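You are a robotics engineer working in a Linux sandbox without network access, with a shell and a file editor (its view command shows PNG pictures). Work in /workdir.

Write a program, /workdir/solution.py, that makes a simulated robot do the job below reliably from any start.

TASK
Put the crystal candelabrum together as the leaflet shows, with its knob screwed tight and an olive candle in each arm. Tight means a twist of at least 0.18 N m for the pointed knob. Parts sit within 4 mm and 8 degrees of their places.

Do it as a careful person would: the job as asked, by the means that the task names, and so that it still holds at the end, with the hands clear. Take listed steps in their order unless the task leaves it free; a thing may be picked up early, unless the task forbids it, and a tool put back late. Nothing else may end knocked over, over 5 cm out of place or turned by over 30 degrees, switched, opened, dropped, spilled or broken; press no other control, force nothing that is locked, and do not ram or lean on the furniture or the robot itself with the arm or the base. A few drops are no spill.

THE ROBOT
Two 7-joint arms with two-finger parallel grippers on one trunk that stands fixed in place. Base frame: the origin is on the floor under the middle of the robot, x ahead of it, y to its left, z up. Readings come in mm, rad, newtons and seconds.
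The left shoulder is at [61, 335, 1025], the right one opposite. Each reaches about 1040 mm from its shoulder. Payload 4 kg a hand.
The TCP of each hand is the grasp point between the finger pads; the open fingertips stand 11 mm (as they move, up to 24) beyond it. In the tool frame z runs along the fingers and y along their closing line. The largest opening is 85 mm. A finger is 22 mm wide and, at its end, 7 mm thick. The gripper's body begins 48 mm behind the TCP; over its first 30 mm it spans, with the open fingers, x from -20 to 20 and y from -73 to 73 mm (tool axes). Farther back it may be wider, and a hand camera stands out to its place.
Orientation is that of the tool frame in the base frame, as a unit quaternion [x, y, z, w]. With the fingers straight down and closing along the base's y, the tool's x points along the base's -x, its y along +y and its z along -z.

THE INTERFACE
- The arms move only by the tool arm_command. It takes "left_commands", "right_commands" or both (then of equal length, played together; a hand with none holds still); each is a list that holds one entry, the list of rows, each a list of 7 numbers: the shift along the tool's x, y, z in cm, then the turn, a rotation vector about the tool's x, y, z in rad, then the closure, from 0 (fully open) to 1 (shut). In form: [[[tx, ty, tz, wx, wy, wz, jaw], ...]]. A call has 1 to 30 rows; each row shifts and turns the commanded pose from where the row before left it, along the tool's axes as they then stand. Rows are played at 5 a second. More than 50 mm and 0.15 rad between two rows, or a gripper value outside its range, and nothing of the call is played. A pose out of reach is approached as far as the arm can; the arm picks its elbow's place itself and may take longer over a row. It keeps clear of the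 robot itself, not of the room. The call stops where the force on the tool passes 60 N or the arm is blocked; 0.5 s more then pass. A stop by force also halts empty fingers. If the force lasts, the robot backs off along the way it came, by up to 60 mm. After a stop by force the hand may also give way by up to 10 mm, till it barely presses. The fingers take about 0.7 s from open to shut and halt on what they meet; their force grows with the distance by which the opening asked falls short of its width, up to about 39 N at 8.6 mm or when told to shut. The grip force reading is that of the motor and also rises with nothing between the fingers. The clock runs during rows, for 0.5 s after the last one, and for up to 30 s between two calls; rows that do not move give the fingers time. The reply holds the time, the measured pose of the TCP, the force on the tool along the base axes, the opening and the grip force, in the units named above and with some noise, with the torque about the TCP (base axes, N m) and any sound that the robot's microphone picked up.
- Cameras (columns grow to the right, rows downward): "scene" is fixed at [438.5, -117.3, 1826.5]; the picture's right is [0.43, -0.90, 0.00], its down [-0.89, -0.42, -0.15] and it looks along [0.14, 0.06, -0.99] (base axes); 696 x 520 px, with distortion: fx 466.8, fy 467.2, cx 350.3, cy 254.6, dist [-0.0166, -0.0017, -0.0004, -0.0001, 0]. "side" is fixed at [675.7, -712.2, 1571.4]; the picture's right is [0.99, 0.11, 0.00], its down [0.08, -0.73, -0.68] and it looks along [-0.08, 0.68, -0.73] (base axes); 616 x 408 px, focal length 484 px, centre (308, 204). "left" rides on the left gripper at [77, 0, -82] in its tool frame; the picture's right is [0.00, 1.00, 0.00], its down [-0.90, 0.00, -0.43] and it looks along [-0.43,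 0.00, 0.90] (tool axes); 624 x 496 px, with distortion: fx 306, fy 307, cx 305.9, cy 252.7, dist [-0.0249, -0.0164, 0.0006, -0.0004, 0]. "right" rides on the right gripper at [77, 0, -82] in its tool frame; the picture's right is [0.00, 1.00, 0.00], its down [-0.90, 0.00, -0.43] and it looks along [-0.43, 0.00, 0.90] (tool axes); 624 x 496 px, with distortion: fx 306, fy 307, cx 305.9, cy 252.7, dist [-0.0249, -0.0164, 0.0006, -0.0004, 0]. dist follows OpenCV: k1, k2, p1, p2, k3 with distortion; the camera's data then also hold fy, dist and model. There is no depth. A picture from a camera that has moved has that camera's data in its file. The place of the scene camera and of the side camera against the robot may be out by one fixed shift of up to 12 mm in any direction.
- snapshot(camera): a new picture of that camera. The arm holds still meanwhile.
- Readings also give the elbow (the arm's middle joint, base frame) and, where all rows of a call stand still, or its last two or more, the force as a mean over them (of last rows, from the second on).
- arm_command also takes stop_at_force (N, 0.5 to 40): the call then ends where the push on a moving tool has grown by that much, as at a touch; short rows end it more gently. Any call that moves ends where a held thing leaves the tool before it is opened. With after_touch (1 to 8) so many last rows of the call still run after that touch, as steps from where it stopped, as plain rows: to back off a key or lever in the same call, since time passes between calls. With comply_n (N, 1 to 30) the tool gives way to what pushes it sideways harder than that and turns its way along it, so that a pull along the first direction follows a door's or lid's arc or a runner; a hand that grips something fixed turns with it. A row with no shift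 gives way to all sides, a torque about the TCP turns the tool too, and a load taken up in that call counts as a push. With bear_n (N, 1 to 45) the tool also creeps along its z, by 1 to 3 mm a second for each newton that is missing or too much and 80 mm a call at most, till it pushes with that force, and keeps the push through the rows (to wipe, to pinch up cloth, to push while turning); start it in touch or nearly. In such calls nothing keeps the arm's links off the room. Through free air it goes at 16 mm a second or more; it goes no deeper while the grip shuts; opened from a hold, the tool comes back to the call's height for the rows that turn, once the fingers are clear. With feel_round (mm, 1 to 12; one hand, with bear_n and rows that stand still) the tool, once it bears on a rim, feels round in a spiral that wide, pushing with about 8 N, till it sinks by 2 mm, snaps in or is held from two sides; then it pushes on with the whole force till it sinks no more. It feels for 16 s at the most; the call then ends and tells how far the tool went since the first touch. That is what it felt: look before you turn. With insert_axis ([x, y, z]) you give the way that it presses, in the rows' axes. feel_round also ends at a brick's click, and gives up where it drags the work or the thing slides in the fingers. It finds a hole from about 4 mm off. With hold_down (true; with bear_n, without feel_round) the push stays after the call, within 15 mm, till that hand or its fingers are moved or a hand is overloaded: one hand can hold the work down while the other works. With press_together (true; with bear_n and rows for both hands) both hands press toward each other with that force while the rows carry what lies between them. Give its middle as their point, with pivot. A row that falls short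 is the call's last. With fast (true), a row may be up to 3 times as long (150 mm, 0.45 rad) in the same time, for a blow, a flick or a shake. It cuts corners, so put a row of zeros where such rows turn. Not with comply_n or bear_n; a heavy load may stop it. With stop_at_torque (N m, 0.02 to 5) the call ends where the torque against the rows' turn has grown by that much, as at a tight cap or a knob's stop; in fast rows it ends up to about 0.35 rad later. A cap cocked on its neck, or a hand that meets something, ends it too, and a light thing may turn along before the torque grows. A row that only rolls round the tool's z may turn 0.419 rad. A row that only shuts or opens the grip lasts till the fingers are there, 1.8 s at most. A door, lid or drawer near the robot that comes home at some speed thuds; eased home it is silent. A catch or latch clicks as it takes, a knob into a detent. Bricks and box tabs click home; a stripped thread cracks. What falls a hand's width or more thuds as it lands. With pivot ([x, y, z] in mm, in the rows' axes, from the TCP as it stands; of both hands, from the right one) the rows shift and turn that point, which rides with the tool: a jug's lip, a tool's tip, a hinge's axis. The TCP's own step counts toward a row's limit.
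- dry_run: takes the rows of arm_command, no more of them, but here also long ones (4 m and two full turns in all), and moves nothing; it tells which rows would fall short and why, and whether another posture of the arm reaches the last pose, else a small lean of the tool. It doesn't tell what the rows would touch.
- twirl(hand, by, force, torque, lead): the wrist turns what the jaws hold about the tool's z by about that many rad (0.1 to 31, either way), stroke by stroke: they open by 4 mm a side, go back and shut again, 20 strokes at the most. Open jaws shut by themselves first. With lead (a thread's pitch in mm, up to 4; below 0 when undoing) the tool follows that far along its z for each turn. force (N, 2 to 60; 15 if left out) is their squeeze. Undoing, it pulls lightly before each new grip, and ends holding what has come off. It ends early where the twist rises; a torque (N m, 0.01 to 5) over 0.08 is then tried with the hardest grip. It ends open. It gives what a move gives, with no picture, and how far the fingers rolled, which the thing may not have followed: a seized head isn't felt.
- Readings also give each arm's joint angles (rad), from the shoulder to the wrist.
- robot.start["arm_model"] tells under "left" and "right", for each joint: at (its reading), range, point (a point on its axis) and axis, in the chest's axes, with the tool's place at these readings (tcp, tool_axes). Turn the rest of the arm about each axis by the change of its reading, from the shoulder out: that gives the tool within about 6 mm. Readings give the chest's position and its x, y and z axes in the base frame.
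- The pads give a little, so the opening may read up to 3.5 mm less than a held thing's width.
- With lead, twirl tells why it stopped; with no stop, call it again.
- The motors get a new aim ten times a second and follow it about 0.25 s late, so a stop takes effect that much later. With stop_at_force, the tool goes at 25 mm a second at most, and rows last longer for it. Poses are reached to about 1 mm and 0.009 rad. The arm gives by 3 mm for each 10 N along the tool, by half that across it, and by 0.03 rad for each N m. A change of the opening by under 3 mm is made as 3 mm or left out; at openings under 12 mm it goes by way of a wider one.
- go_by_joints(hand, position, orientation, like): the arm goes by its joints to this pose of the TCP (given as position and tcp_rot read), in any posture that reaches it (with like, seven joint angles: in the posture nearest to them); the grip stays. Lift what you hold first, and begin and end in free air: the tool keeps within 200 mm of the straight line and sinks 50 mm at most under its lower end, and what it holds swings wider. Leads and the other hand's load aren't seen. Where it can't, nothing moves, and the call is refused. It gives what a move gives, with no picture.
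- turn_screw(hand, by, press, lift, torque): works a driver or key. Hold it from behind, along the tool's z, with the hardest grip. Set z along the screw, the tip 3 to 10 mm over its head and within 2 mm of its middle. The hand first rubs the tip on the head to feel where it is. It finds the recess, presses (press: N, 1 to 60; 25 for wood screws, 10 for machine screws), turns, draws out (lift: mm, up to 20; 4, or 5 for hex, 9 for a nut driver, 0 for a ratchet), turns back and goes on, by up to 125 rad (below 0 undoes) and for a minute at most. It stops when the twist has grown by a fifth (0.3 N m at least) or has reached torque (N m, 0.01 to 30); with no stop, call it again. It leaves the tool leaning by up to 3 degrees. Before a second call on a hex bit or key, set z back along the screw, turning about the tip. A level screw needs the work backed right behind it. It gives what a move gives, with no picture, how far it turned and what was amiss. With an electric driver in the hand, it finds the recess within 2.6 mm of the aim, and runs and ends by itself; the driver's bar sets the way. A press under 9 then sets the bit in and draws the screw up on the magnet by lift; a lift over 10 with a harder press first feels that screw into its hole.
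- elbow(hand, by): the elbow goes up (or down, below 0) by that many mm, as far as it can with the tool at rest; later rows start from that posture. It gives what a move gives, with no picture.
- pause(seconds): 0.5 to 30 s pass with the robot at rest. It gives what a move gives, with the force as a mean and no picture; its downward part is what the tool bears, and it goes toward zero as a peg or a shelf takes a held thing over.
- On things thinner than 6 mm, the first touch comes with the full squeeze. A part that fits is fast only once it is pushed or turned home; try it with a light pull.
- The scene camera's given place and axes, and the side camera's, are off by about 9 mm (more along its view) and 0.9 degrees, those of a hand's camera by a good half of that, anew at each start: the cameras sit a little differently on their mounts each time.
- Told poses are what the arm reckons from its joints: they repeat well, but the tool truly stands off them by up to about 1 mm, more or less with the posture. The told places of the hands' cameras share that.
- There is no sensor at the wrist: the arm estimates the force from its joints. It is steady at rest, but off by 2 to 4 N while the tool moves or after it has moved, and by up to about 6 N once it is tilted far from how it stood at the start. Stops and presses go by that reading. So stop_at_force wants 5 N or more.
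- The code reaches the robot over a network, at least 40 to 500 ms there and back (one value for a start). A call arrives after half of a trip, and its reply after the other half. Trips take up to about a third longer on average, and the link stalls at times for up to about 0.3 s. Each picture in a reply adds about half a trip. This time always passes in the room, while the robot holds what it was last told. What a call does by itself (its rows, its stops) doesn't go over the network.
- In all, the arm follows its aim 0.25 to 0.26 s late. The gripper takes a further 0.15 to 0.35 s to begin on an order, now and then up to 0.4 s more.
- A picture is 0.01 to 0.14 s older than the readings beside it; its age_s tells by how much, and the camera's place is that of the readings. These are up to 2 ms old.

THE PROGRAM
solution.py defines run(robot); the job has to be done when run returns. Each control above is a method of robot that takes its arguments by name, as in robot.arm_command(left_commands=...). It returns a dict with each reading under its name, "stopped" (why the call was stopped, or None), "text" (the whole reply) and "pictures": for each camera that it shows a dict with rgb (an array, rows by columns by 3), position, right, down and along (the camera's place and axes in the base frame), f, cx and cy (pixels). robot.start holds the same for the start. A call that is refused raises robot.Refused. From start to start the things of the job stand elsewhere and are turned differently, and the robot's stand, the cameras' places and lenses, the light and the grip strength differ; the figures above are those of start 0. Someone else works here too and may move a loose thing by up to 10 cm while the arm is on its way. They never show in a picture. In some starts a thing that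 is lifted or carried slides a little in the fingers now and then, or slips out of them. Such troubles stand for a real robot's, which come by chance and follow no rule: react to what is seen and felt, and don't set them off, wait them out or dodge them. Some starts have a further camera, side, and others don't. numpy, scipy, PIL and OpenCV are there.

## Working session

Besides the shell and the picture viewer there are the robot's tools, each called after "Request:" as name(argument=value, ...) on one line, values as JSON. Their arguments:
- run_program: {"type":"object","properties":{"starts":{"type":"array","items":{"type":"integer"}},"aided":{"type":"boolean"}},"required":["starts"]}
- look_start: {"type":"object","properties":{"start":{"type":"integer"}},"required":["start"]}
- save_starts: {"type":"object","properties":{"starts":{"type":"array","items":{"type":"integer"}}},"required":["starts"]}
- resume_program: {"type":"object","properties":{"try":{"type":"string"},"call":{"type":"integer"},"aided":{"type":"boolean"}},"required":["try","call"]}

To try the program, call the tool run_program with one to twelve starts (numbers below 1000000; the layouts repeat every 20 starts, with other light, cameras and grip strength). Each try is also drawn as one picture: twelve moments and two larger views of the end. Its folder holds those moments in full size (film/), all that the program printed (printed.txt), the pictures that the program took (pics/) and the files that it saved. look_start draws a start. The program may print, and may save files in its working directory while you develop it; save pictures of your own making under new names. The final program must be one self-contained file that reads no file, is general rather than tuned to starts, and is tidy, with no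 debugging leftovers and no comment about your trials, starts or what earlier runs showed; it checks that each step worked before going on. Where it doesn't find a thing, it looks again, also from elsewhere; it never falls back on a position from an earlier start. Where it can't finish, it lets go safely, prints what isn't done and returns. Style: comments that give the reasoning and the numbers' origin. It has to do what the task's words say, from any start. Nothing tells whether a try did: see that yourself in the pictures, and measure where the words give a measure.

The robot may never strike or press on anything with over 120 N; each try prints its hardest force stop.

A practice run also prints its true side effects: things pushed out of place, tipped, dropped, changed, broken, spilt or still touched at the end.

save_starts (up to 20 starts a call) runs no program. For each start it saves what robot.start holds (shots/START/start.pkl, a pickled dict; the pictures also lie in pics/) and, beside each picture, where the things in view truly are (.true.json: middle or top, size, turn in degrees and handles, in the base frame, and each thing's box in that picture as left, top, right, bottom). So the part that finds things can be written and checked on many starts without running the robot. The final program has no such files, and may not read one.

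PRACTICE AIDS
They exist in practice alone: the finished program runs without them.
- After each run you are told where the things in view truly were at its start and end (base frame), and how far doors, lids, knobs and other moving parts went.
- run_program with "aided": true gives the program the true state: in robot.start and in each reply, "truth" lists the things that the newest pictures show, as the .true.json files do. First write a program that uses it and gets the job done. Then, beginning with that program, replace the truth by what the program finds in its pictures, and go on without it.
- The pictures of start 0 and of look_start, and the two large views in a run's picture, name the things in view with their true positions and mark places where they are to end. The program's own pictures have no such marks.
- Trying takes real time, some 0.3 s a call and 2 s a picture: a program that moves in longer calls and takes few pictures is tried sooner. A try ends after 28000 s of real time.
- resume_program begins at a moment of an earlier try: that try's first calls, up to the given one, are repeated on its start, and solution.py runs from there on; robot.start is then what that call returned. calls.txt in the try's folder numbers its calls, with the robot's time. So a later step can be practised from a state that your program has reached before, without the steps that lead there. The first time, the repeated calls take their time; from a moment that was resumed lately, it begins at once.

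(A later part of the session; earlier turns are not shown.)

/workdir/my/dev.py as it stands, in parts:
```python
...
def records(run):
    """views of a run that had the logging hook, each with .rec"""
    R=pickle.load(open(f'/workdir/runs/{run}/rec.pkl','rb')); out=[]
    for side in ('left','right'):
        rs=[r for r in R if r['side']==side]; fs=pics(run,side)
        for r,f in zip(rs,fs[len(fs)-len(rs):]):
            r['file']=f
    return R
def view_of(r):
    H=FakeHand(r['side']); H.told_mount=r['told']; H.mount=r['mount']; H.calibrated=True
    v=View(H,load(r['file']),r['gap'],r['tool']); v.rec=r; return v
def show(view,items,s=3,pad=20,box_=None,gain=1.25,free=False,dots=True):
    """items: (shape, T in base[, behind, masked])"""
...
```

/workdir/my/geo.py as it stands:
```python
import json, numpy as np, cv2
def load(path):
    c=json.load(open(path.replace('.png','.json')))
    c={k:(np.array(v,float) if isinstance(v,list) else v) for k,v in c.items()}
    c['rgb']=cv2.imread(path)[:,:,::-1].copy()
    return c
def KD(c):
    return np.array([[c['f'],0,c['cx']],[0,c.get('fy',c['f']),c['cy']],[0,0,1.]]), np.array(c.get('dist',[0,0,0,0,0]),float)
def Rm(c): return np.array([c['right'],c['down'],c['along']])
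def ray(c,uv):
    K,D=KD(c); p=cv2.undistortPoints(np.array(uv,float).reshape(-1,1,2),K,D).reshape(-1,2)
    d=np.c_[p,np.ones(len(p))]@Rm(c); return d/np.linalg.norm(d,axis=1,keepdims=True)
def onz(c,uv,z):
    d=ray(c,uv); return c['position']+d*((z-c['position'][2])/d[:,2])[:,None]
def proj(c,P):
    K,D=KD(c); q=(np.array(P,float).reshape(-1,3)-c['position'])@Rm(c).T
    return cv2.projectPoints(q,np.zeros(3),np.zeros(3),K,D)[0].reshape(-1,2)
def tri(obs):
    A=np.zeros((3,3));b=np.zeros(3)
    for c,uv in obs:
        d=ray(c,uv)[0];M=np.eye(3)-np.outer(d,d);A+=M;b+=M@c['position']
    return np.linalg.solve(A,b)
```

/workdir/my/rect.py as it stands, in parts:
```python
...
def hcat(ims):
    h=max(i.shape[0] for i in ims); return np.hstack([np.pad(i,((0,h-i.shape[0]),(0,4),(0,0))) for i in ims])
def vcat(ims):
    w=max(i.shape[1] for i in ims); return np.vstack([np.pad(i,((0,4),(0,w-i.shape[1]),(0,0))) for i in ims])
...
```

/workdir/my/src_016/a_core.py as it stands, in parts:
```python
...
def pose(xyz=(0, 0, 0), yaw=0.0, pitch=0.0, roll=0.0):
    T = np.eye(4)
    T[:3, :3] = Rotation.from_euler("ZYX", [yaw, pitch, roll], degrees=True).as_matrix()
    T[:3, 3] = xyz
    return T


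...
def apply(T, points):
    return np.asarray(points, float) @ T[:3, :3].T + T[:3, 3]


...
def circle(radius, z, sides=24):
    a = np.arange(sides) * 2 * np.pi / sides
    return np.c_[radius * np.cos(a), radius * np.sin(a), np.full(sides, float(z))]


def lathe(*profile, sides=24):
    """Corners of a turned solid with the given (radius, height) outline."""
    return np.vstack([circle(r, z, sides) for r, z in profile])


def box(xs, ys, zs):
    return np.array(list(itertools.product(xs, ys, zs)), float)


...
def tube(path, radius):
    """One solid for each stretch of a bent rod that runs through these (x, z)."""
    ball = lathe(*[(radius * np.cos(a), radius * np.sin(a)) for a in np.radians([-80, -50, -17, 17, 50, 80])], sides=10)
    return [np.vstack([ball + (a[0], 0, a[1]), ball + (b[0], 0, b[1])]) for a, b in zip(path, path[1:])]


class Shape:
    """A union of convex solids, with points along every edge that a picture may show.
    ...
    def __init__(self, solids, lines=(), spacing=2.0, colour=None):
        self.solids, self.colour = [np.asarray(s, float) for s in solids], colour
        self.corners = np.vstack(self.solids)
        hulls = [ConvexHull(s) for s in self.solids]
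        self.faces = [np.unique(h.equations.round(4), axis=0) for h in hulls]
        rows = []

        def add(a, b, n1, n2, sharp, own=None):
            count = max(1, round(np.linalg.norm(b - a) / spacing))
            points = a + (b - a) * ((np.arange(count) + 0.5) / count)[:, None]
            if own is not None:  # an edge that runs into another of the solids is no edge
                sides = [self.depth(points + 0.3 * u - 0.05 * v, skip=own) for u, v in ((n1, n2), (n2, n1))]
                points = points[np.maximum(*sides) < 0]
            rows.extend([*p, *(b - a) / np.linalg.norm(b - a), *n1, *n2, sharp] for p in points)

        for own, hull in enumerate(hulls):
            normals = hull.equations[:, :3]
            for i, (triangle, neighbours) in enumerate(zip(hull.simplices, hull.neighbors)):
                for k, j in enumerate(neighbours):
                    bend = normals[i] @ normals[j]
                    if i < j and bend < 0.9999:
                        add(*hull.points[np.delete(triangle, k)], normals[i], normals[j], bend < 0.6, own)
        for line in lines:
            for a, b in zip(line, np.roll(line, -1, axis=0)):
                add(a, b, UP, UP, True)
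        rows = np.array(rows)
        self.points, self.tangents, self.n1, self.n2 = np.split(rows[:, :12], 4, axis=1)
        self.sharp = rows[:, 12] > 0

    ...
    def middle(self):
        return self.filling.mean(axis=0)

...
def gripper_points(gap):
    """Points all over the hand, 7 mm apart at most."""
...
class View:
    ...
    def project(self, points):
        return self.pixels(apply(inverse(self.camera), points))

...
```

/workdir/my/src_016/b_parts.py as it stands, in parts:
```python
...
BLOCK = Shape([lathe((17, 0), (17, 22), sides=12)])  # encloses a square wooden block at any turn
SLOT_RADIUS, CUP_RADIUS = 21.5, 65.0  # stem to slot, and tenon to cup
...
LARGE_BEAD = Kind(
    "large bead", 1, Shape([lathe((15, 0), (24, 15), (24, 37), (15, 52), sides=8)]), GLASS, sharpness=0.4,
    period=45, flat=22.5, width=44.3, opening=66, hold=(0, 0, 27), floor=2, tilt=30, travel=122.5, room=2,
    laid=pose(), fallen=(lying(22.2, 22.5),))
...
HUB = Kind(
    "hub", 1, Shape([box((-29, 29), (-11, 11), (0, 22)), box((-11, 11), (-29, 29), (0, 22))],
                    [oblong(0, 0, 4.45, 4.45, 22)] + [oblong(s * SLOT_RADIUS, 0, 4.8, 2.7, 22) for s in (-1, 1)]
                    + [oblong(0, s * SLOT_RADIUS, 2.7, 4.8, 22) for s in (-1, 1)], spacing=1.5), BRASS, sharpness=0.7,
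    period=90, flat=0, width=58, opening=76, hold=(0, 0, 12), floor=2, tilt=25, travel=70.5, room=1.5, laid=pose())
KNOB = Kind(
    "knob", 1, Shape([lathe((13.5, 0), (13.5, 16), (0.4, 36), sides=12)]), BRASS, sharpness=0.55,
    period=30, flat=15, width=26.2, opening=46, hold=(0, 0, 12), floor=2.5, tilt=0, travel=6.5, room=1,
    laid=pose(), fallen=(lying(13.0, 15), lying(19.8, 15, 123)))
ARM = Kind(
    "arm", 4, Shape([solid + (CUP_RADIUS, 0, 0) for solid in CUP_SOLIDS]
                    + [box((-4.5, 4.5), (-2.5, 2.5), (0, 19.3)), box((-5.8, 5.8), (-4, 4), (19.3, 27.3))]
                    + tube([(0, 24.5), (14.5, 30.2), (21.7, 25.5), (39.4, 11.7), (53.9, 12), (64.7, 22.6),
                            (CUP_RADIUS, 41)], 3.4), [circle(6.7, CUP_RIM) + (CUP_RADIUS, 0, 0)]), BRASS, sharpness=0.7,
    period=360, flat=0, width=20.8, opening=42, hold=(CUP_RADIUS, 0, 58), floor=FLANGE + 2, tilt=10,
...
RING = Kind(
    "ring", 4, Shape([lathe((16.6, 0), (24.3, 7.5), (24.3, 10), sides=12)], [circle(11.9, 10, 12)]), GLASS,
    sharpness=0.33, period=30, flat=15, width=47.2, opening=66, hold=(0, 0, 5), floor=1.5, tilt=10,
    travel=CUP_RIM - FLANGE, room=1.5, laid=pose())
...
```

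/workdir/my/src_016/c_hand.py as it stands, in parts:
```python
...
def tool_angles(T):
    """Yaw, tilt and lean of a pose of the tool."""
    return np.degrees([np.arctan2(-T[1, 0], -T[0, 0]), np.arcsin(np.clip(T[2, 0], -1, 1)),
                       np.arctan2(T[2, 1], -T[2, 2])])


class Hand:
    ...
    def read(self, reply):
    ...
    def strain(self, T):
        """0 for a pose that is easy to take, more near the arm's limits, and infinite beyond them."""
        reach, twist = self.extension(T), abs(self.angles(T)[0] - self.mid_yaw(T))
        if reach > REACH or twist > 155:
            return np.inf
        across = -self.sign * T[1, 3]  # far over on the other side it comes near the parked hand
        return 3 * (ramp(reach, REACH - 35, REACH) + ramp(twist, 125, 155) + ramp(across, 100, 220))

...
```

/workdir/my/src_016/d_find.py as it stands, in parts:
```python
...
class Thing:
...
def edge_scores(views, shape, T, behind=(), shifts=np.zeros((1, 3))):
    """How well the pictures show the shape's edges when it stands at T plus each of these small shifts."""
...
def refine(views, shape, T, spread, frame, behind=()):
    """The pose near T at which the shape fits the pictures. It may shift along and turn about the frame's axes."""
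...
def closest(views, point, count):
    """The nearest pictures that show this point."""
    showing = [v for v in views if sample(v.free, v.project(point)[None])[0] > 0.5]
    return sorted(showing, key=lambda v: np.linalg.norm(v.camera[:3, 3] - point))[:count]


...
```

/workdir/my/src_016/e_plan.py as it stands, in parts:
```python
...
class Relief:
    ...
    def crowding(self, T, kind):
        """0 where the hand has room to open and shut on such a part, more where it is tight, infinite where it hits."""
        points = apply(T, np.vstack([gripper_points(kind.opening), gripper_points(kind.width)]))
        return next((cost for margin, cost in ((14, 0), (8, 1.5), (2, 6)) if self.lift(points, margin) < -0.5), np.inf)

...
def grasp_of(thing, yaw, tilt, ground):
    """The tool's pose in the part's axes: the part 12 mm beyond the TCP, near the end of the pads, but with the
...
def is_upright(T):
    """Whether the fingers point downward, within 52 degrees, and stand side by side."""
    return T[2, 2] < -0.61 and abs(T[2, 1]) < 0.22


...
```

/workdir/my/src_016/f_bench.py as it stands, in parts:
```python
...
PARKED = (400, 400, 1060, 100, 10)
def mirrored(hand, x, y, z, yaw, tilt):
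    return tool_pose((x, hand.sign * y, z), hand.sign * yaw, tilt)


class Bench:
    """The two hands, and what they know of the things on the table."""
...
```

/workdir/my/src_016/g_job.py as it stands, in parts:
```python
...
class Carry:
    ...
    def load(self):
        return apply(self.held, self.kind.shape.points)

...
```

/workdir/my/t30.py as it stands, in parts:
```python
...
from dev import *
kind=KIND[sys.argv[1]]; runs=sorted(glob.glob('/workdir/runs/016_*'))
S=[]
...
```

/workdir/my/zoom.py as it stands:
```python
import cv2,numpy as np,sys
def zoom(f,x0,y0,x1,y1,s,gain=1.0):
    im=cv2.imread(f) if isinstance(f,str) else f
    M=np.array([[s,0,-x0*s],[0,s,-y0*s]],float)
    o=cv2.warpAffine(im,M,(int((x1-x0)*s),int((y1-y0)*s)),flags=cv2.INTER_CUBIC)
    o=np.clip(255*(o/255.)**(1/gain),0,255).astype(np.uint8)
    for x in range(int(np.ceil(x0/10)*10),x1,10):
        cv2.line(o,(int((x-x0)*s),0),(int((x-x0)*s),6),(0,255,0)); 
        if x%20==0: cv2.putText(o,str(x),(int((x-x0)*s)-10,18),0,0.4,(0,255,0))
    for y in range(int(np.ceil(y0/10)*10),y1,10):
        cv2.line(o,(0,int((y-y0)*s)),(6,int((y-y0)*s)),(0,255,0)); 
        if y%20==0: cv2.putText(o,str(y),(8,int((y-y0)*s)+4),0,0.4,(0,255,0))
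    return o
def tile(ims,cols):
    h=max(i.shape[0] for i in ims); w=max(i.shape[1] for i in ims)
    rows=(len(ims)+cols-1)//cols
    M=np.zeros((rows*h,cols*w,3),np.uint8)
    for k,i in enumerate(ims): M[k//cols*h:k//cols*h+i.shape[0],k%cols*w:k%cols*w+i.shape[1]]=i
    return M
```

View /tmp/v.png

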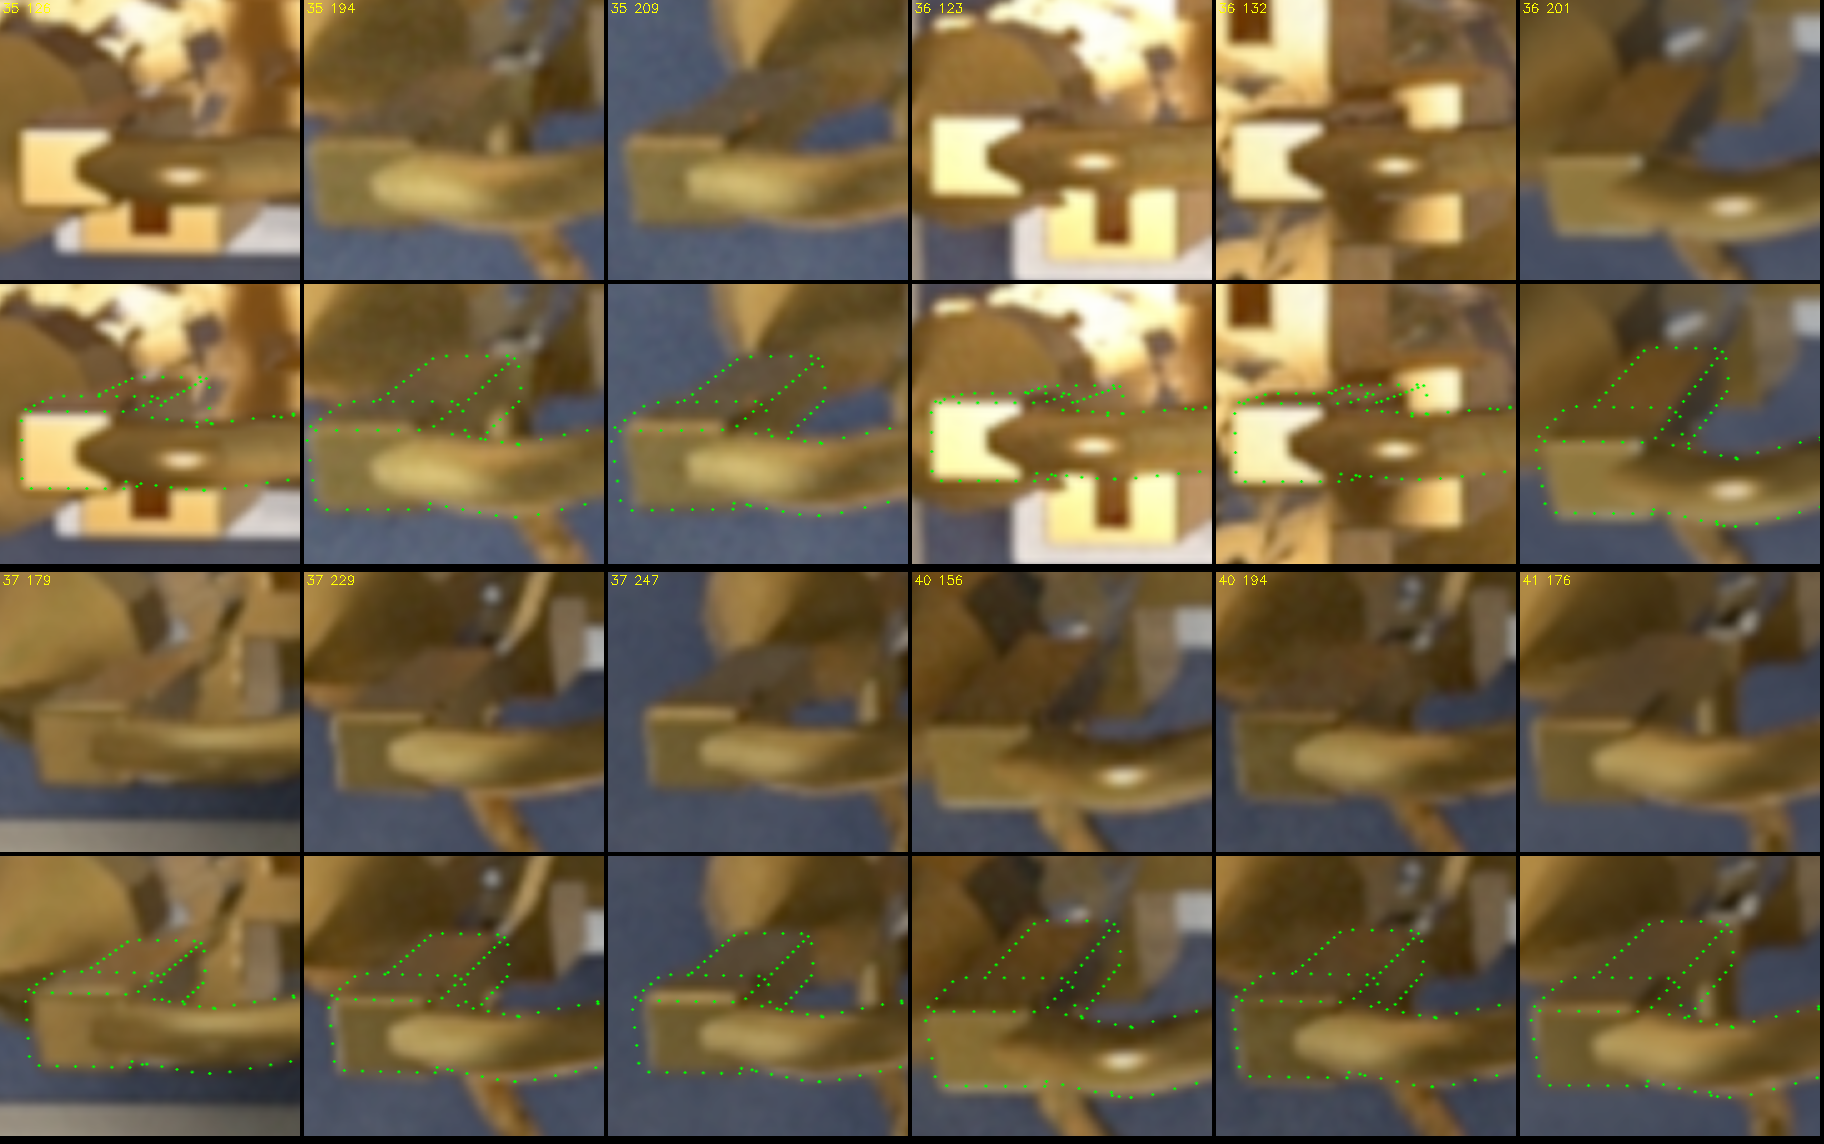

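```bash
cd /workdir; cat my/mock.py; ls runs/016_start39/*.pkl; grep "^ 214" runs/016_start39/log.txt | tr ';' '\n' | grep arm; grep "^ 262" runs/016_start39/log.txt | tr ';' '\n' | grep arm; grep "^ 288" runs/016_start39/log.txt | tr ';' '\n' | grep arm
```

```text
"""Kinematic stand-in for the robot, only for finding coding errors. usage: mock.py [seed] [drop:<kind>...]"""
import sys,os; os.makedirs('/tmp/mock',exist_ok=True); os.chdir('/tmp/mock')
exec(compile(open('/workdir/solution.py').read(),'solution.py','exec'))
rng=np.random.default_rng(int(sys.argv[1]) if len(sys.argv)>1 else 0); DROP=[a[5:].replace('_',' ') for a in sys.argv if a.startswith('drop:')]
Z=745; a_=np.radians(25.35); TOLD=np.eye(4); TOLD[:3,:3]=np.array([[0,1,0],[-np.cos(a_),0,-np.sin(a_)],[-np.sin(a_),0,np.cos(a_)]]).T; TOLD[:3,3]=[77,0,-82]
BT=pose((605,-10,Z),-90)
W=[[k,pose((x,y,Z),-90)@k.laid] for k,ps in ((LARGE_BEAD,[(670,125)]),(HUB,[(575,125)]),(SMALL_BEAD,[(660,-135)]),(KNOB,[(575,-135)]),(ARM,[(x,304) for x in (565,627,689,751)]),(RING,[(x,y) for x in (710,792) for y in (-220,-315)]),(CANDLE,[(x,y) for x in (560,625) for y in (-230,-310)])) for x,y in ps]
FIX=[(box((-12.5,12.5),(-12.5,12.5),(0,22))+(*T[:2,3],Z),(170,130,90)) for k,T in W if k.stand]+[(lathe((9,0),(9,4))+T[:3,3],(170,130,90)) for k,T in W if k is RING]
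FIX+=[(apply(BT,s),(180,178,172) if i==0 else (170,110,40)) for i,s in enumerate(BASE.solids)]
@cache
def tris(key):
    h=ConvexHull(np.frombuffer(key).reshape(-1,3)); return h.simplices,h.equations[:,:3]
class R:
    class Refused(Exception): pass
    def __init__(s):
        s.T={'left':tool_pose((440,134,1042),0),'right':tool_pose((432,-156,1068),0)}; s.yaw={'left':0.,'right':0.}; s.gap={'left':85.3,'right':85.3}; s.held={}; s.t=0; s.turned=0
        s.m={k:TOLD@step(rng.normal(size=6)*[3,3,5,.4,.4,.4]) for k in s.T}; s.start=s.rep(); s.start['pictures']={k:s.pic(k) for k in s.T}
    def rep(s,stopped=None):
        d={'stopped':stopped,'text':'time','time':s.t,'chest position':[0,0,1025]}
        for k,T in s.T.items():
            sg=1 if k=='left' else -1; el=np.array([61,335*sg,1400.]); az=heading(T[:3,3]-WRIST*T[:3,2]-el); j=180-sg*(s.yaw[k]-az)
            if abs(j)>178: print('!!! j7',k,j)
            d.update({k+'_position':T[:3,3].round(1).tolist(),k+'_tcp_rot':Rotation.from_matrix(T[:3,:3]).as_quat().round(3).tolist(),k+'_finger_gap':round(s.gap[k],1),k+'_wrist_torque':[0,0,0],k+'_force':[0,0,0],k+'_gripper_force':0,k+'_elbow':el,k+'_joint angles':[0]*6+[np.radians(j)]})
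        return d
    def pic(s,k):
        C=s.T[k]@s.m[k]; Ci=inverse(C); im=np.full((496,624,3),(190,175,150),np.uint8)
        def px(P): q=apply(Ci,P); return (np.clip(q[:,:2]/np.maximum(q[:,2:],1)*306+(306,252),-2000,2000)*16).round().astype(np.int32)
        for x in np.linspace(519,870,5)[:-1]:
            for y in np.linspace(-371,352,9)[:-1]: cv2.fillConvexPoly(im,px(oblong(x+44,y+45,45,46,Z)),(55,62,80),8,4)
        P=[(S,c,False,[]) for S,c in FIX]+[(apply(s.T[k],S),(35,35,35),False,[]) for S in finger_solids(s.gap[k])]
        for kind,T in W:
            for i,S in enumerate(kind.shape.solids):
                L=[apply(T,circle(6.7,71)+(65,0,0))] if kind is ARM and i==0 else [apply(T,oblong(0,0,4.45,4.45,22))] if kind is HUB else []
                P.append((apply(T,S),(105,108,50) if kind is CANDLE else (170,110,40),kind.colour==GLASS,L if T[2,2]>.8 else []))
        for S,c,glass,L in sorted(P,key=lambda p:-np.linalg.norm(p[0].mean(0)-C[:3,3])-(1000 if p[0][:,2].max()<Z+19 else 500 if len(p[0])==144 else -40 if p[1]==(105,108,50) else 0)):
            if glass: continue
            t,n=tris(S.tobytes()); uv=px(S)
            for tt,nn in zip(t,n):
                if nn@(C[:3,3]-S[tt[0]])>0: cv2.fillConvexPoly(im,uv[tt],tuple(float(v) for v in np.array(c)*(.75+.25*nn[2]+.1*nn[0])),8,4)
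            for l in L: cv2.fillConvexPoly(im,px(l),(60,30,10),8,4)
        for kind,T in W:
            if kind.colour==GLASS:
                p,t=kind.shape.edges(inverse(T)[:3]@C[:,3]); S=apply(T,kind.shape.corners); o=im.copy(); cv2.fillConvexPoly(o,cv2.convexHull(px(S)),(110,120,140),8,4); [cv2.fillConvexPoly(o,px(S)[tt],tuple(float(v) for v in np.array((110,120,140))*(1+.5*np.sin(40*nn.sum()))),8,4) for tt,nn in zip(*tris(S.tobytes())) if nn@(C[:3,3]-S[tt[0]])>0]; [cv2.polylines(o,[px(S)[tt]],True,(20,25,40),1,8,4) for tt in tris(S.tobytes())[0][::3] if kind is not RING]; im=cv2.addWeighted(im,.7,o,.3,0)
        g=s.gap[k]/2; tip=fingertip(s.gap[k])
        for sg in (-1,1): cv2.fillConvexPoly(im,px(apply(s.T[k],[[11,sg*(g+a),tip-b] for a,b in ((1.65,3.9),(6.85,3.9),(6.85,38.5),(1.65,38.5))])),(120,120,120),8,4)
        im=np.clip(cv2.GaussianBlur(im,(0,0),.6)+rng.normal(size=im.shape)*1.5,0,255).astype(np.uint8); Ct=s.T[k]@TOLD
        cv2.imwrite('pic_%03d_%s.png'%(ST['n']+1,k),im[...,::-1])
        return dict(rgb=im,position=Ct[:3,3],right=Ct[:3,0],down=Ct[:3,1],along=Ct[:3,2],f=306,cx=306,cy=252)
    def snapshot(s,camera): s.t+=.3; return {'pictures':{camera:s.pic(camera)},'time':s.t,'text':''}
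    def dry_run(s,**kw):
        (key,rows),=kw.items(); k=key.split('_')[0]; T=s.T[k]; assert len(rows[0])<=30
        for r in rows[0]:
            T=T@step([*np.array(r[:3])*10,*np.degrees(r[3:6])])
            if np.linalg.norm(T[:3,3]-WRIST*T[:3,2]-(61,335*(1 if k=='left' else -1),1025))>735: return {'text':'would fall short','stopped':None}
        return {'text':'every row is in reach','stopped':None}
    def floor(s,kind,T):
        if T[2,2]<.8: return Z-apply(T,kind.shape.corners)[:,2].min()
        seats=[BT@pose((0,0,{LARGE_BEAD:36,HUB:88,SMALL_BEAD:110,KNOB:152}[kind]))] if kind.count==1 else [BT@pose(yaw=y)@pose((21.5,0,90.7)) for y in range(0,360,90)] if kind is ARM else [A@pose((65,0,46 if kind is RING else 49)) for k,A in W if k is ARM]
        for S in seats:
            o=apply(inverse(S),T[:3,3]); e=np.hypot(*o[:2])
            if e<12: return (0 if e<1.5 else kind.travel)-o[2]
        return Z-T[2,3]
    def arm_command(s,stop_at_force=None,feel_round=None,bear_n=None,insert_axis=None,**kw):
        (key,rows),=kw.items(); k=key.split('_')[0]; assert 0<len(rows[0])<=30; s.t+=.8
        for r in rows[0]:
            assert np.linalg.norm(r[:3])<=5 and np.linalg.norm(r[3:6])<=.15 and 0<=r[6]<=1,r
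            y0=tool_angles(s.T[k])[0]; s.T[k]=s.T[k]@step([*np.array(r[:3])*10,*np.degrees(r[3:6])]); s.yaw[k]+=wrap(tool_angles(s.T[k])[0]-y0); s.t+=.2; want=85.3*(1-r[6]); T=s.T[k]
            if np.linalg.norm(T[:3,3]-WRIST*T[:3,2]-(61,335*(1 if k=='left' else -1),1025))>733: print('!!! reach',T[:3,3])
            if k in s.held:
                w,G=s.held[k]; w[1]=T@G
                if want>w[0].width:
                    del s.held[k]; s.gap[k]=want
                    if w[0] is ARM and w[1][2,2]>.8: w[1]=w[1]@pose(pitch=2)
                    continue
                if w[0].name in DROP and apply(w[1],w[0].shape.corners)[:,2].min()>Z+70:
                    DROP.remove(w[0].name); kind=w[0]; del s.held[k]; s.gap[k]=0
                    for _ in range(999):
                        A=pose((*np.clip(w[1][:2,3]+rng.normal(size=2)*60,(560,-330),(830,310)),Z),rng.uniform(0,360))@kind.rest(rng.integers(1,len(kind.fallen)+1) if kind.fallen else 0); P=apply(A,kind.shape.points)
                        if all(np.linalg.norm(P[:,None,:2]-(S.min(0)+S.max(0))[:2]/2,axis=2).min()>np.ptp(S[:,:2],axis=0).max()*.7+3 for S in [f[0] for f in FIX]+[apply(x[1],x[0].shape.corners) for x in W if x is not w and x[1][2,3]<Z+20]): break
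                    w[1]=A; print('DROPPED',kind.name,apply(A,kind.shape.middle),heading(A[:,2])); return s.rep('the held thing left the tool')
                d=s.floor(*w)
                if d>0 and stop_at_force: s.T[k]=shifted(T,d*UP); w[1]=s.T[k]@G; return s.rep('touch')
            elif want<s.gap[k]:
                s.gap[k]=want
                for w in W:
                    o=apply(inverse(T)@w[1],w[0].hold)
                    if want<w[0].width and abs(o[0])<16 and abs(o[1])<8 and 0<o[2]<32: w[1]=shifted(w[1],-o[1]*T[:3,1]); s.held[k]=(w,inverse(T)@w[1]); s.gap[k]=w[0].width; break
            else: s.gap[k]=want
            P=apply(T,gripper_points(round(s.gap[k])))
            for shape,A in [(BASE,BT)]+[(x[0].shape,x[1]) for x in W if x is not s.held.get(k,[0])[0]]:
                if P[:,2].min()<Z+270 and np.linalg.norm(A[:2,3]-T[:2,3])<230:
                    Q=P[(P[:,2]<apply(A,shape.corners)[:,2].max())&(np.linalg.norm(P[:,:2]-A[:2,3],axis=1)<135)]
                    if len(Q) and shape.depth(apply(inverse(A),Q)).max()>1.5: print('!!! collision at',T[:3,3],'with',A[:3,3])
        return s.rep()
    def twirl(s,hand,**kw):
        s.t+=60; s.turned+=1; d=-2*UP*(s.turned<4); s.T[hand]=shifted(s.T[hand],d); s.held.pop(hand,None); s.gap[hand]=34; W[3][1]=shifted(W[3][1],d)
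        return s.rep('the twist at the wrist rose to the torque asked for' if s.turned>2 else None)|{'fingers rolled':15. if s.turned<4 else 0.}
run(R())
runs/016_start39/rec.pkl
runs/016_start39/replies.pkl
runs/016_start39/state_030.pkl
runs/016_start39/state_048.pkl
runs/016_start39/state_068.pkl
runs/016_start39/state_086.pkl
runs/016_start39/state_108.pkl
runs/016_start39/state_128.pkl
runs/016_start39/state_149.pkl
runs/016_start39/state_236.pkl
 arm [751. 254. 786.]  s1.05
 arm [595. 154. 759.] LYING s0.80
 arm [595. 154. 758.] LYING s0.89
 262   699 NO PLAN 0.0s arm
 262   699 NO PLAN 0.0s arm
 262   699 MISHAP <run_path>.Mishap: no arm can be taken as it lies
 arm [595. 154. 758.] LYING s0.92
 288   736 NO PLAN 0.0s arm
 288   736 NO PLAN 0.0s arm
 288   736 MISHAP <run_path>.Mishap: no arm can be taken as it lies
```

```bash
cd /workdir; cat > my/st.py <<'EOF'
"""a Bench from a saved state, without robot"""
from dev import *
def bench_of(run,n):
    s=pickle.load(open(f'/workdir/runs/{run}/state_{n:03d}.pkl','rb')); b=Bench.__new__(Bench); b.hands=[]
    for side,(told,mount,off) in zip(('right','left'),s['hands']):
        h=Hand.__new__(Hand); h.side=side; h.sign=1 if side=='left' else -1; h.shoulder=np.array([61,335*h.sign,1025.]); h.at=mirrored(h,*PARKED); h.winding=h.sign*100; b.hands.append(h)
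    b.busy=b.hands[s['busy']]; b.base=s['base']; b.mat=s['mat']; b.level=b.base[2,3]; b.reliefs={}
    b.loose=[Thing(KIND[k],T) for k,T in s['loose']]; b.placed=[Thing(KIND[k],T) for k,T in s['placed']]; b.stands=[(BLOCK,T) for T in s['stands']]
    return b
EOF
cat > my/t32.py <<'EOF'
from st import *
b=bench_of('016_start39',236); arm=[t for t in b.loose if t.kind is ARM][0]; print(arm.at, [ (t.kind.name,t.middle.round()) for t in b.placed])
hub=[t for t in b.placed if t.kind is HUB][0]
for yaw in (0,90,180,270):
    seat=hub.at@pose(yaw=yaw)@pose((SLOT_RADIUS,0,22-ARM.travel))
    if seat[0,0]<-.9: break
relief=b.relief(arm)
for yaw in (90,270):
  for tilt in (-50,-45,-40,40,45,50):
    T=seat@grasp_of(Thing(ARM,seat),yaw,tilt,b.level)
    print(yaw,tilt,tool_angles(T),[h.strain(T) for h in b.hands],relief.crowding(T,ARM))
for yaw in (90,270):
  for tilt in (-50,-45,-40,40,45,50):
    T=arm.at@grasp_of(arm,yaw,tilt,b.level)
    P=apply(T,gripper_points(42))
    print(yaw,tilt,tool_angles(T),is_upright(T),[h.strain(T) for h in b.hands],relief.crowding(T,ARM),P[P[:,2].argmin()],T[:3,3])
EOF
python3 my/t32.py
```

```text
[[ -0.43   0.18   0.89 580.44]
 [ -0.9   -0.12  -0.41 216.05]
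 [  0.03  -0.98   0.21 748.86]
 [  0.     0.     0.     1.  ]] [('large bead', array([605.,  -9., 806.])), ('hub', array([604., -10., 844.])), ('small bead', array([605., -11., 873.])), ('knob', array([606., -11., 903.])), ('arm', array([678., -11., 874.])), ('arm', array([605., -82., 874.])), ('arm', array([606.,  63., 874.]))]
90 -50 [-90. -50.   0.] [inf, np.float64(0.0)] 0
90 -45 [-90. -45.   0.] [inf, np.float64(0.0)] 0
90 -40 [-90. -40.  -0.] [np.float64(2.129523732550661), np.float64(0.0)] 0
90 40 [-90.  40.   0.] [np.float64(0.0), inf] 0
90 45 [-90.  45.   0.] [np.float64(0.0), inf] 0
90 50 [-90.  50.  -0.] [np.float64(0.0), inf] 0
270 -50 [ 90. -50.   0.] [np.float64(0.0), inf] 0
270 -45 [ 90. -45.   0.] [np.float64(0.0), inf] 0
270 -40 [ 90. -40.  -0.] [np.float64(0.0), inf] 0
270 40 [90. 40.  0.] [np.float64(4.06270923820058), np.float64(0.0)] 0
270 45 [90. 45.  0.] [inf, np.float64(0.0)] 0
270 50 [90. 50. -0.] [inf, np.float64(0.0)] 0
90 -50 [-26.1   27.58  -1.79] True [inf, inf] inf [626.14 154.12 749.39] [614.84 128.72 775.12]
90 -45 [-26.28  32.58  -1.89] True [inf, inf] inf [625.11 154.59 749.04] [615.78 128.26 774.62]
90 -40 [-26.49  37.57  -2.01] True [inf, inf] inf [623.96 155.13 748.78] [616.56 127.87 774.02]
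90 40 [ 157.77   62.37 -176.57] False [inf, inf] inf [786.15  43.07 618.82] [619.38 126.08 758.96]
90 45 [ 157.22   57.38 -177.05] False [inf, inf] inf [773.77  48.4  602.22] [618.88 126.29 758.05]
90 50 [ 156.8    52.38 -177.39] False [inf, inf] inf [760.04  54.41 586.82] [618.2  126.58 757.17]
270 -50 [-23.2  -52.38 177.39] False [inf, inf] inf [718.79 129.15 585.7 ] [618.2  126.58 757.17]
270 -45 [-22.78 -57.38 177.05] False [inf, inf] inf [732.67 122.89 595.07] [618.88 126.29 758.05]
270 -40 [-22.23 -62.37 176.57] False [inf, inf] inf [745.67 117.08 605.68] [619.38 126.08 758.96]
270 40 [153.51 -37.57   2.01] True [inf, inf] inf [623.96 155.13 748.78] [616.56 127.87 774.02]
270 45 [153.72 -32.58   1.89] True [inf, inf] inf [625.11 154.59 749.04] [615.78 128.26 774.62]
270 50 [153.9  -27.58   1.79] True [inf, inf] inf [626.14 154.12 749.39] [614.84 128.72 775.12]
```

```bash
cd /workdir; cat > my/t33.py <<'EOF'
from dev import *
for kind in (ARM,KNOB,LARGE_BEAD,RING,HUB):
    S=kind.shape; h=ConvexHull(S.corners); c=S.middle; seen=[]
    print(kind.name,'com',c)
    for tri,e in zip(h.simplices,h.equations):
        n=e[:3]; d=-(n@c+e[3]); p=c+n*d; A=S.corners[tri]
        w=np.linalg.lstsq(np.vstack([A.T,np.ones(3)]),np.r_[p,1],rcond=None)[0]
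        if w.min()>-1e-3 and not any(np.allclose((n[2],d),s,atol=.02) for s in seen):
            seen.append((n[2],d)); up=-n
            print('   up in part',up,'com height %.1f'%d,'origin height %.1f'%(-e[3]),'pitch %.1f roll %.1f'%(-np.degrees(np.arcsin(up[0])),np.degrees(np.arctan2(up[1],up[2]))),w.round(2))
EOF
python3 my/t33.py; python3 my/sv.py 016_start39 237 262 2>&1 | tail -3; cat my/sv.py
```

```text
arm com [49.79  0.32 40.32]
   up in part [ 0.59  0.   -0.81] com height 22.0 origin height 25.5 pitch -35.9 roll 180.0 [0.11 0.71 0.19]
   up in part [ 0.2   0.96 -0.18] com height 13.0 origin height 10.0 pitch -11.6 roll 100.6 [0.02 0.21 0.77]
   up in part [ 0.2  -0.96 -0.18] com height 12.4 origin height 10.0 pitch -11.6 roll -100.6 [0.78 0.02 0.21]
   up in part [ 0.58  0.08 -0.81] com height 22.1 origin height 25.8 pitch -35.5 roll 174.6 [0.07 0.29 0.63]
   up in part [0.15 0.99 0.  ] com height 12.9 origin height 4.8 pitch -8.9 roll 90.0 [0.8  0.15 0.04]
   up in part [ 0.15 -0.99 -0.  ] com height 12.2 origin height 4.8 pitch -8.9 roll -90.0 [0.8  0.15 0.05]
knob com [-0.14 -0.14 11.85]
   up in part [-0.97  0.26  0.  ] com height 13.1 origin height 13.0 pitch 75.0 roll 90.0 [0.26 0.48 0.27]
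   up in part [ 0.26  0.97 -0.  ] com height 12.9 origin height 13.0 pitch -15.0 roll 90.0 [0.49 0.26 0.25]
   up in part [-0. -0.  1.] com height 11.9 origin height -0.0 pitch 0.0 roll -0.0 [0.49 0.5  0.01]
   up in part [-0.97 -0.26 -0.  ] com height 13.2 origin height 13.0 pitch 75.0 roll -90.0 [0.26 0.51 0.23]
   up in part [-0.82 -0.22 -0.53] com height 13.4 origin height 19.6 pitch 54.7 roll -157.8 [0.15 0.44 0.41]
   up in part [ 0.71 -0.71  0.  ] com height 13.0 origin height 13.0 pitch -45.0 roll -90.0 [0.53 0.26 0.21]
   up in part [ 0.97 -0.26 -0.  ] com height 12.9 origin height 13.0 pitch -75.0 roll -90.0 [0.48 0.27 0.26]
   up in part [0.71 0.71 0.  ] com height 12.8 origin height 13.0 pitch -45.0 roll 90.0 [0.5  0.26 0.24]
   up in part [-0.71 -0.71  0.  ] com height 13.2 origin height 13.0 pitch 45.0 roll -90.0 [0.5  0.26 0.24]
   up in part [-0.6  -0.6  -0.53] com height 13.4 origin height 19.6 pitch 36.7 roll -131.8 [0.43 0.15 0.42]
   up in part [ 0.22  0.82 -0.53] com height 13.1 origin height 19.6 pitch -12.6 roll 123.2 [0.14 0.41 0.44]
   up in part [ 0.82 -0.22 -0.53] com height 13.2 origin height 19.6 pitch -54.7 roll -157.8 [0.14 0.41 0.45]
   up in part [ 0.6  -0.6  -0.53] com height 13.2 origin height 19.6 pitch -36.7 roll -131.8 [0.15 0.46 0.4 ]
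   up in part [ 0.22 -0.82 -0.53] com height 13.3 origin height 19.6 pitch -12.6 roll -123.2 [0.15 0.4  0.45]
   up in part [ 0.6   0.6  -0.53] com height 13.1 origin height 19.6 pitch -36.7 roll 131.8 [0.14 0.43 0.43]
   up in part [-0. -0. -1.] com height 24.1 origin height 36.0 pitch 0.0 roll -180.0 [0.32 0.37 0.31]
large bead com [-0.18 -0.18 25.34]
   up in part [-0.92  0.38 -0.  ] com height 22.3 origin height 22.2 pitch 67.5 roll 90.0 [0.47 0.51 0.02]
   up in part [-0.92 -0.38 -0.  ] com height 22.4 origin height 22.2 pitch 67.5 roll -90.0 [0.49 0.47 0.04]
   up in part [-0.81  0.33 -0.48] com height 25.1 origin height 37.3 pitch 53.9 roll 145.4 [0.03 0.48 0.48]
   up in part [ 0.38  0.92 -0.  ] com height 21.9 origin height 22.2 pitch -22.5 roll 90.0 [0.47 0.51 0.02]
   up in part [ 0.33  0.81 -0.48] com height 24.8 origin height 37.3 pitch -19.6 roll 121.0 [0.49 0.48 0.03]
   up in part [-0.38  0.92  0.  ] com height 22.1 origin height 22.2 pitch 22.5 roll 90.0 [0.47 0.49 0.04]
   up in part [-0.33  0.81 -0.48] com height 25.0 origin height 37.3 pitch 19.6 roll 121.0 [0.51 0.03 0.46]
   up in part [-0.81  0.33  0.48] com height 24.5 origin height 12.1 pitch 53.9 roll 34.6 [0.1  0.43 0.47]
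   up in part [-0.33  0.81  0.48] com height 24.3 origin height 12.1 pitch 19.6 roll 59.0 [0.1  0.41 0.49]
   up in part [-0.81 -0.33  0.48] com height 24.6 origin height 12.1 pitch 53.9 roll -34.6 [0.11 0.41 0.49]
   up in part [-0.81 -0.33 -0.48] com height 25.3 origin height 37.3 pitch 53.9 roll -145.4 [0.04 0.5  0.46]
   up in part [0.33 0.81 0.48] com height 24.2 origin height 12.1 pitch -19.6 roll 59.0 [0.09 0.43 0.48]
   up in part [-0.  0. -1.] com height 26.7 origin height 52.0 pitch 0.0 roll 180.0 [0.49 0.49 0.02]
   up in part [ 0. -0.  1.] com height 25.3 origin height -0.0 pitch -0.0 roll -0.0 [0.5  0.48 0.02]
ring com [-0.03 -0.03  5.35]
   up in part [-0.  0.  1.] com height 5.3 origin height -0.0 pitch 0.0 roll 0.0 [0.5 0.5 0. ]
   up in part [ 0.  0. -1.] com height 4.7 origin height 10.0 pitch -0.0 roll 180.0 [0.5 0.  0.5]
hub com [-0.15 -0.15 11.66]
   up in part [ 1. -0. -0.] com height 28.8 origin height 29.0 pitch -90.0 roll -180.0 [0.49 0.04 0.47]
   up in part [ 0.71 -0.71 -0.  ] com height 28.3 origin height 28.3 pitch -45.0 roll -90.0 [0.51 0.02 0.47]
   up in part [0. 0. 1.] com height 11.7 origin height 0.0 pitch -0.0 roll 0.0 [0.5  0.01 0.49]
   up in part [-1.  0.  0.] com height 29.2 origin height 29.0 pitch 90.0 roll 0.0 [0.51 0.47 0.02]
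   up in part [0.71 0.71 0.  ] com height 28.1 origin height 28.3 pitch -45.0 roll 90.0 [0.5  0.03 0.47]
   up in part [-0. -0. -1.] com height 10.3 origin height 22.0 pitch 0.0 roll -180.0 [0.5 0.5 0. ]
   up in part [-0.71 -0.71 -0.  ] com height 28.5 origin height 28.3 pitch 45.0 roll -90.0 [0.5  0.47 0.03]
"""survey pictures between two calls: sv.py run n0 n1"""
from dev import *
R=[r for r in records(sys.argv[1]) if int(sys.argv[2])<=r['n']<=int(sys.argv[3])]; ims=[]
for r in R:
    v=view_of(r); ims.append(label(show(v,[(SHAPES[k],T) for k,T in r['items'] if k!='base'],s=.8,box_=(0,0,624,400),dots=len(sys.argv)<5),'%d %s %s %s'%(r['n'],r['side'],v.tool[:3,3].round(),tool_angles(v.tool).round())))
cv2.imwrite('/tmp/v.png',vcat([hcat(ims[i:i+4]) for i in range(0,len(ims),4)]))
```

```bash
cd /workdir; cat > my/t34.py <<'EOF'
from dev import *
R=records('016_start39'); ims=[]; V=[]
for r in R:
    if 189<=r['n']<=366 and r['side']=='left': V.append(view_of(r))
T=[T for k,T in V[-1].rec['items'] if k=='arm' and T[2,2]<.8][0]
V=closest(V,apply(T,ARM.shape.middle),12)
T2=T
for _ in range(3): T2=refine(V,ARM.shape,T2,[5,5,5,10,10,10],pose(apply(T2,ARM.shape.middle)))
for X in (T,T2): print(X[:3,3],ang:=Rotation.from_matrix(X[:3,:3]).as_euler('ZYX',degrees=True),edge_scores(V,ARM.shape,X), apply(X,ARM.shape.corners)[:,2].min(),[round(apply(X,s)[:,2].min()-744.7,1) for s in ARM.shape.solids])
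for v in V[:8:2]:
    uv=v.project(apply(T2,ARM.shape.corners)); b=(*(uv.min(0)-10),*(uv.max(0)+10))
    ims.append(vcat([show(v,[],s=3,box_=b),show(v,[(ARM.shape,T2)],s=3,box_=b)]))
cv2.imwrite('/tmp/v.png',hcat(ims))
EOF
python3 my/t34.py
```

```text
[581.23 216.01 747.63] [-113.34    5.87  -66.6 ] [0.65] 743.5350968949139 [np.float64(5.0), np.float64(-0.0), np.float64(0.2), np.float64(6.3), np.float64(9.3), np.float64(7.5), np.float64(0.2), np.float64(-1.2), np.float64(-1.2), np.float64(1.9)]
[580.78 216.16 747.63] [-113.15    6.04  -66.38] [0.66] 743.4192130760268 [np.float64(4.9), np.float64(-0.0), np.float64(0.2), np.float64(6.4), np.float64(9.4), np.float64(7.5), np.float64(0.1), np.float64(-1.3), np.float64(-1.3), np.float64(1.8)]
```

View /tmp/v.png

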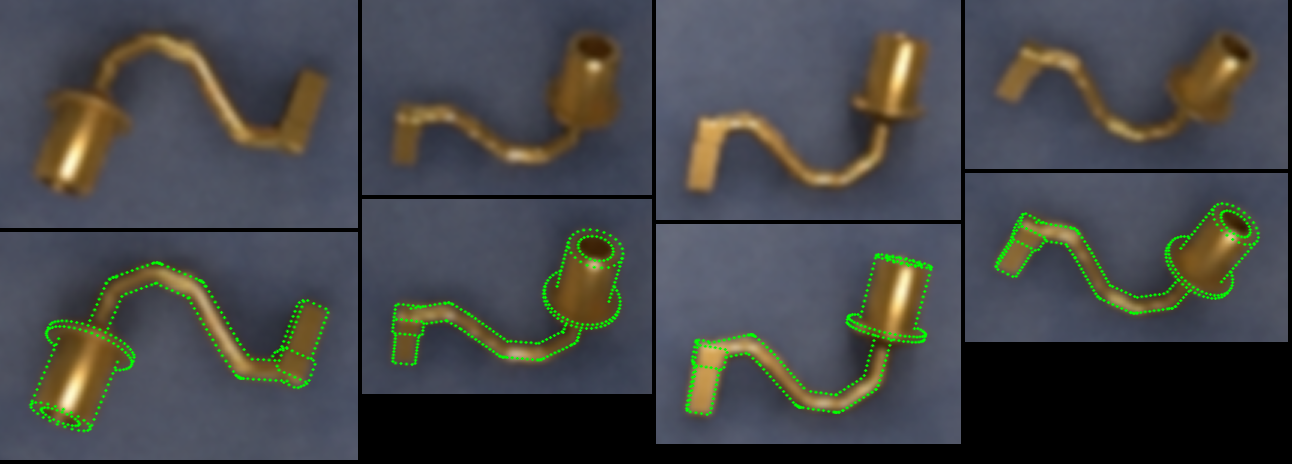

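```bash
cd /workdir; cat > my/t35.py <<'EOF'
from dev import *
P0=dict(t0=-4.5,t1=4.5,tw=2.5,tb=0,h0=-5.8,h1=5.8,hw=4,hb=19.3,ht=27.3,cup=65,r=3.4,x0=0,z0=24.5,x1=14.5,z1=30.2,x2=21.7,z2=25.5,x3=39.4,z3=11.7,x4=53.9,z4=12,x5=64.7,z5=22.6,cr=10.4,fr=15,bore=6.7,rim=71,fl=46)
def make(p):
    c=np.array([p['cup'],0,0])
    return Shape([lathe((p['cr'],p['fl']),(p['cr'],p['rim']))+c,lathe((p['fr'],p['fl']-2),(p['fr'],p['fl']))+c,box((p['t0'],p['t1']),(-p['tw'],p['tw']),(p['tb'],p['hb'])),box((p['h0'],p['h1']),(-p['hw'],p['hw']),(p['hb'],p['ht']))]+tube([(p['x%d'%i],p['z%d'%i]) for i in range(6)]+[(p['cup'],41)],p['r']),[circle(p['bore'],p['rim'])+c],spacing=1.)
R=records('016_start39'); V=[view_of(r) for r in R if 189<=r['n']<=366 and r['side']=='left']
T=[T for k,T in V[-1].rec['items'] if k=='arm' and T[2,2]<.8][0]; V=closest(V,apply(T,ARM.shape.middle),14)
G=[([v],T,[1,1,.3,1,1,1]) for v in V]
H=[]
for run in sorted(glob.glob('/workdir/runs/016_*')):
    for r in records(os.path.basename(run)):
        if 'sight' in r['tag'] and r['items'][0][0]=='arm': H.append(([view_of(r)],r['items'][0][1],[1,1,.5,.5,.5,1]))
def score(S,G): return np.mean([edge_scores(v,S,T)[0] for v,T,_ in G])
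def refit(S,G): return [(v,refine(v,S,T,s,pose(apply(T,(65,0,58)))),s) for v,T,s in G]
S=make(P0); G=refit(S,G); H=refit(S,H); print(score(S,G),score(S,H))
for k in ('t0','t1','tw','tb','h0','h1','hw','hb','ht'):
    ds=np.arange(-1.5,1.6,.5); A=[]
    for d in ds:
        S=make(P0|{k:P0[k]+d}); S2=Shape.__new__(Shape); S2.__dict__.update(S.__dict__); m=S.points[:,0]<7.5
        for a in ('points','tangents','n1','n2','sharp'): setattr(S2,a,getattr(S,a)[m])
        A.append((score(S2,G),score(S2,H)))
    A=np.array(A); print(k,P0[k],'lying',(A[:,0]*1000).round(),'hand',(A[:,1]*1000).round())
EOF
python3 my/t35.py
```

```text
0.6381657993943941 0.6216049107527076
t0 -4.5 lying [573. 574. 574. 572. 567. 559. 547.] hand [391. 401. 409. 410. 404. 391. 377.]
t1 4.5 lying [557. 567. 572. 572. 571. 566. 555.] hand [399. 418. 422. 410. 388. 363. 343.]
tw 2.5 lying [570. 571. 572. 572. 570. 567. 641.] hand [318. 360. 397. 410. 396. 363. 326.]
tb 0 lying [558. 564. 571. 572. 573. 567. 562.] hand [390. 396. 403. 410. 415. 419. 421.]
h0 -5.8 lying [531. 546. 567. 572. 581. 577. 582.] hand [335. 358. 381. 410. 425. 430. 414.]
h1 5.8 lying [598. 590. 589. 572. 567. 550. 541.] hand [404. 404. 403. 410. 410. 413. 413.]
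hw 4 lying [681. 588. 573. 572. 574. 571. 568.] hand [346. 396. 413. 410. 401. 347. 276.]
hb 19.3 lying [569. 567. 570. 572. 580. 583. 589.] hand [411. 411. 412. 410. 409. 408. 406.]
ht 27.3 lying [542. 551. 561. 572. 576. 571. 569.] hand [428. 429. 421. 410. 392. 374. 355.]
```

```bash
cd /workdir; cat > my/t36.py <<'EOF'
exec(open('/workdir/my/t35.py').read().split("S=make(P0); G=")[0])
P=dict(P0,h0=-5,h1=5,hw=3.8,ht=26.8); H=H[::2]
for it in range(3):
    S=make(P); G=refit(S,G); H=refit(S,H); best=score(S,G)+2*score(S,H); print(it,score(S,G),score(S,H))
    for k in P:
        if k in ('rim','fl','hb'): continue
        f=[]
        for d in (-.4,.4):
            S=make(P|{k:P[k]+d}); f.append(score(S,G)+2*score(S,H))
        den=f[0]-2*best+f[1]; d=np.clip(.2*(f[0]-f[1])/den,-.5,.5) if den<0 else .3*np.sign(f[1]-f[0]); P[k]+=d
        S=make(P); best=score(S,G)+2*score(S,H)
    print({k:round(float(v),1) for k,v in P.items()},flush=True)
EOF
time python3 my/t36.py
```

```text
0 0.6450965200492752 0.6310879671179648
{'t0': -4.6, 't1': 4.0, 'tw': 2.2, 'tb': 0.5, 'h0': -4.7, 'h1': 4.7, 'hw': 4.3, 'hb': 19.3, 'ht': 26.5, 'cup': 65.1, 'r': 3.4, 'x0': 0.5, 'z0': 24.2, 'x1': 14.8, 'z1': 30.2, 'x2': 22.0, 'z2': 25.5, 'x3': 39.7, 'z3': 11.4, 'x4': 54.2, 'z4': 11.9, 'x5': 64.9, 'z5': 22.5, 'cr': 9.9, 'fr': 15.0, 'bore': 6.8, 'rim': 71.0, 'fl': 46.0}
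1 0.6501547045306456 0.6762351433653694
{'t0': -4.6, 't1': 3.9, 'tw': 2.2, 'tb': 0.6, 'h0': -4.7, 'h1': 4.8, 'hw': 4.1, 'hb': 19.3, 'ht': 26.2, 'cup': 65.2, 'r': 3.3, 'x0': 0.4, 'z0': 24.7, 'x1': 14.8, 'z1': 30.0, 'x2': 22.0, 'z2': 25.5, 'x3': 39.7, 'z3': 11.4, 'x4': 54.5, 'z4': 11.8, 'x5': 64.9, 'z5': 22.3, 'cr': 9.5, 'fr': 15.1, 'bore': 6.8, 'rim': 71.0, 'fl': 46.0}
2 0.6629267666691504 0.6838952349145675
{'t0': -4.4, 't1': 4.0, 'tw': 2.3, 'tb': 0.3, 'h0': -4.6, 'h1': 4.8, 'hw': 4.1, 'hb': 19.3, 'ht': 25.9, 'cup': 65.3, 'r': 3.4, 'x0': 0.3, 'z0': 24.4, 'x1': 14.7, 'z1': 29.5, 'x2': 22.1, 'z2': 25.6, 'x3': 39.8, 'z3': 11.4, 'x4': 54.5, 'z4': 11.7, 'x5': 65.0, 'z5': 21.8, 'cr': 9.5, 'fr': 15.1, 'bore': 6.8, 'rim': 71.0, 'fl': 46.0}
real	0m51.009s
user	0m50.992s
sys	0m0.204s
```

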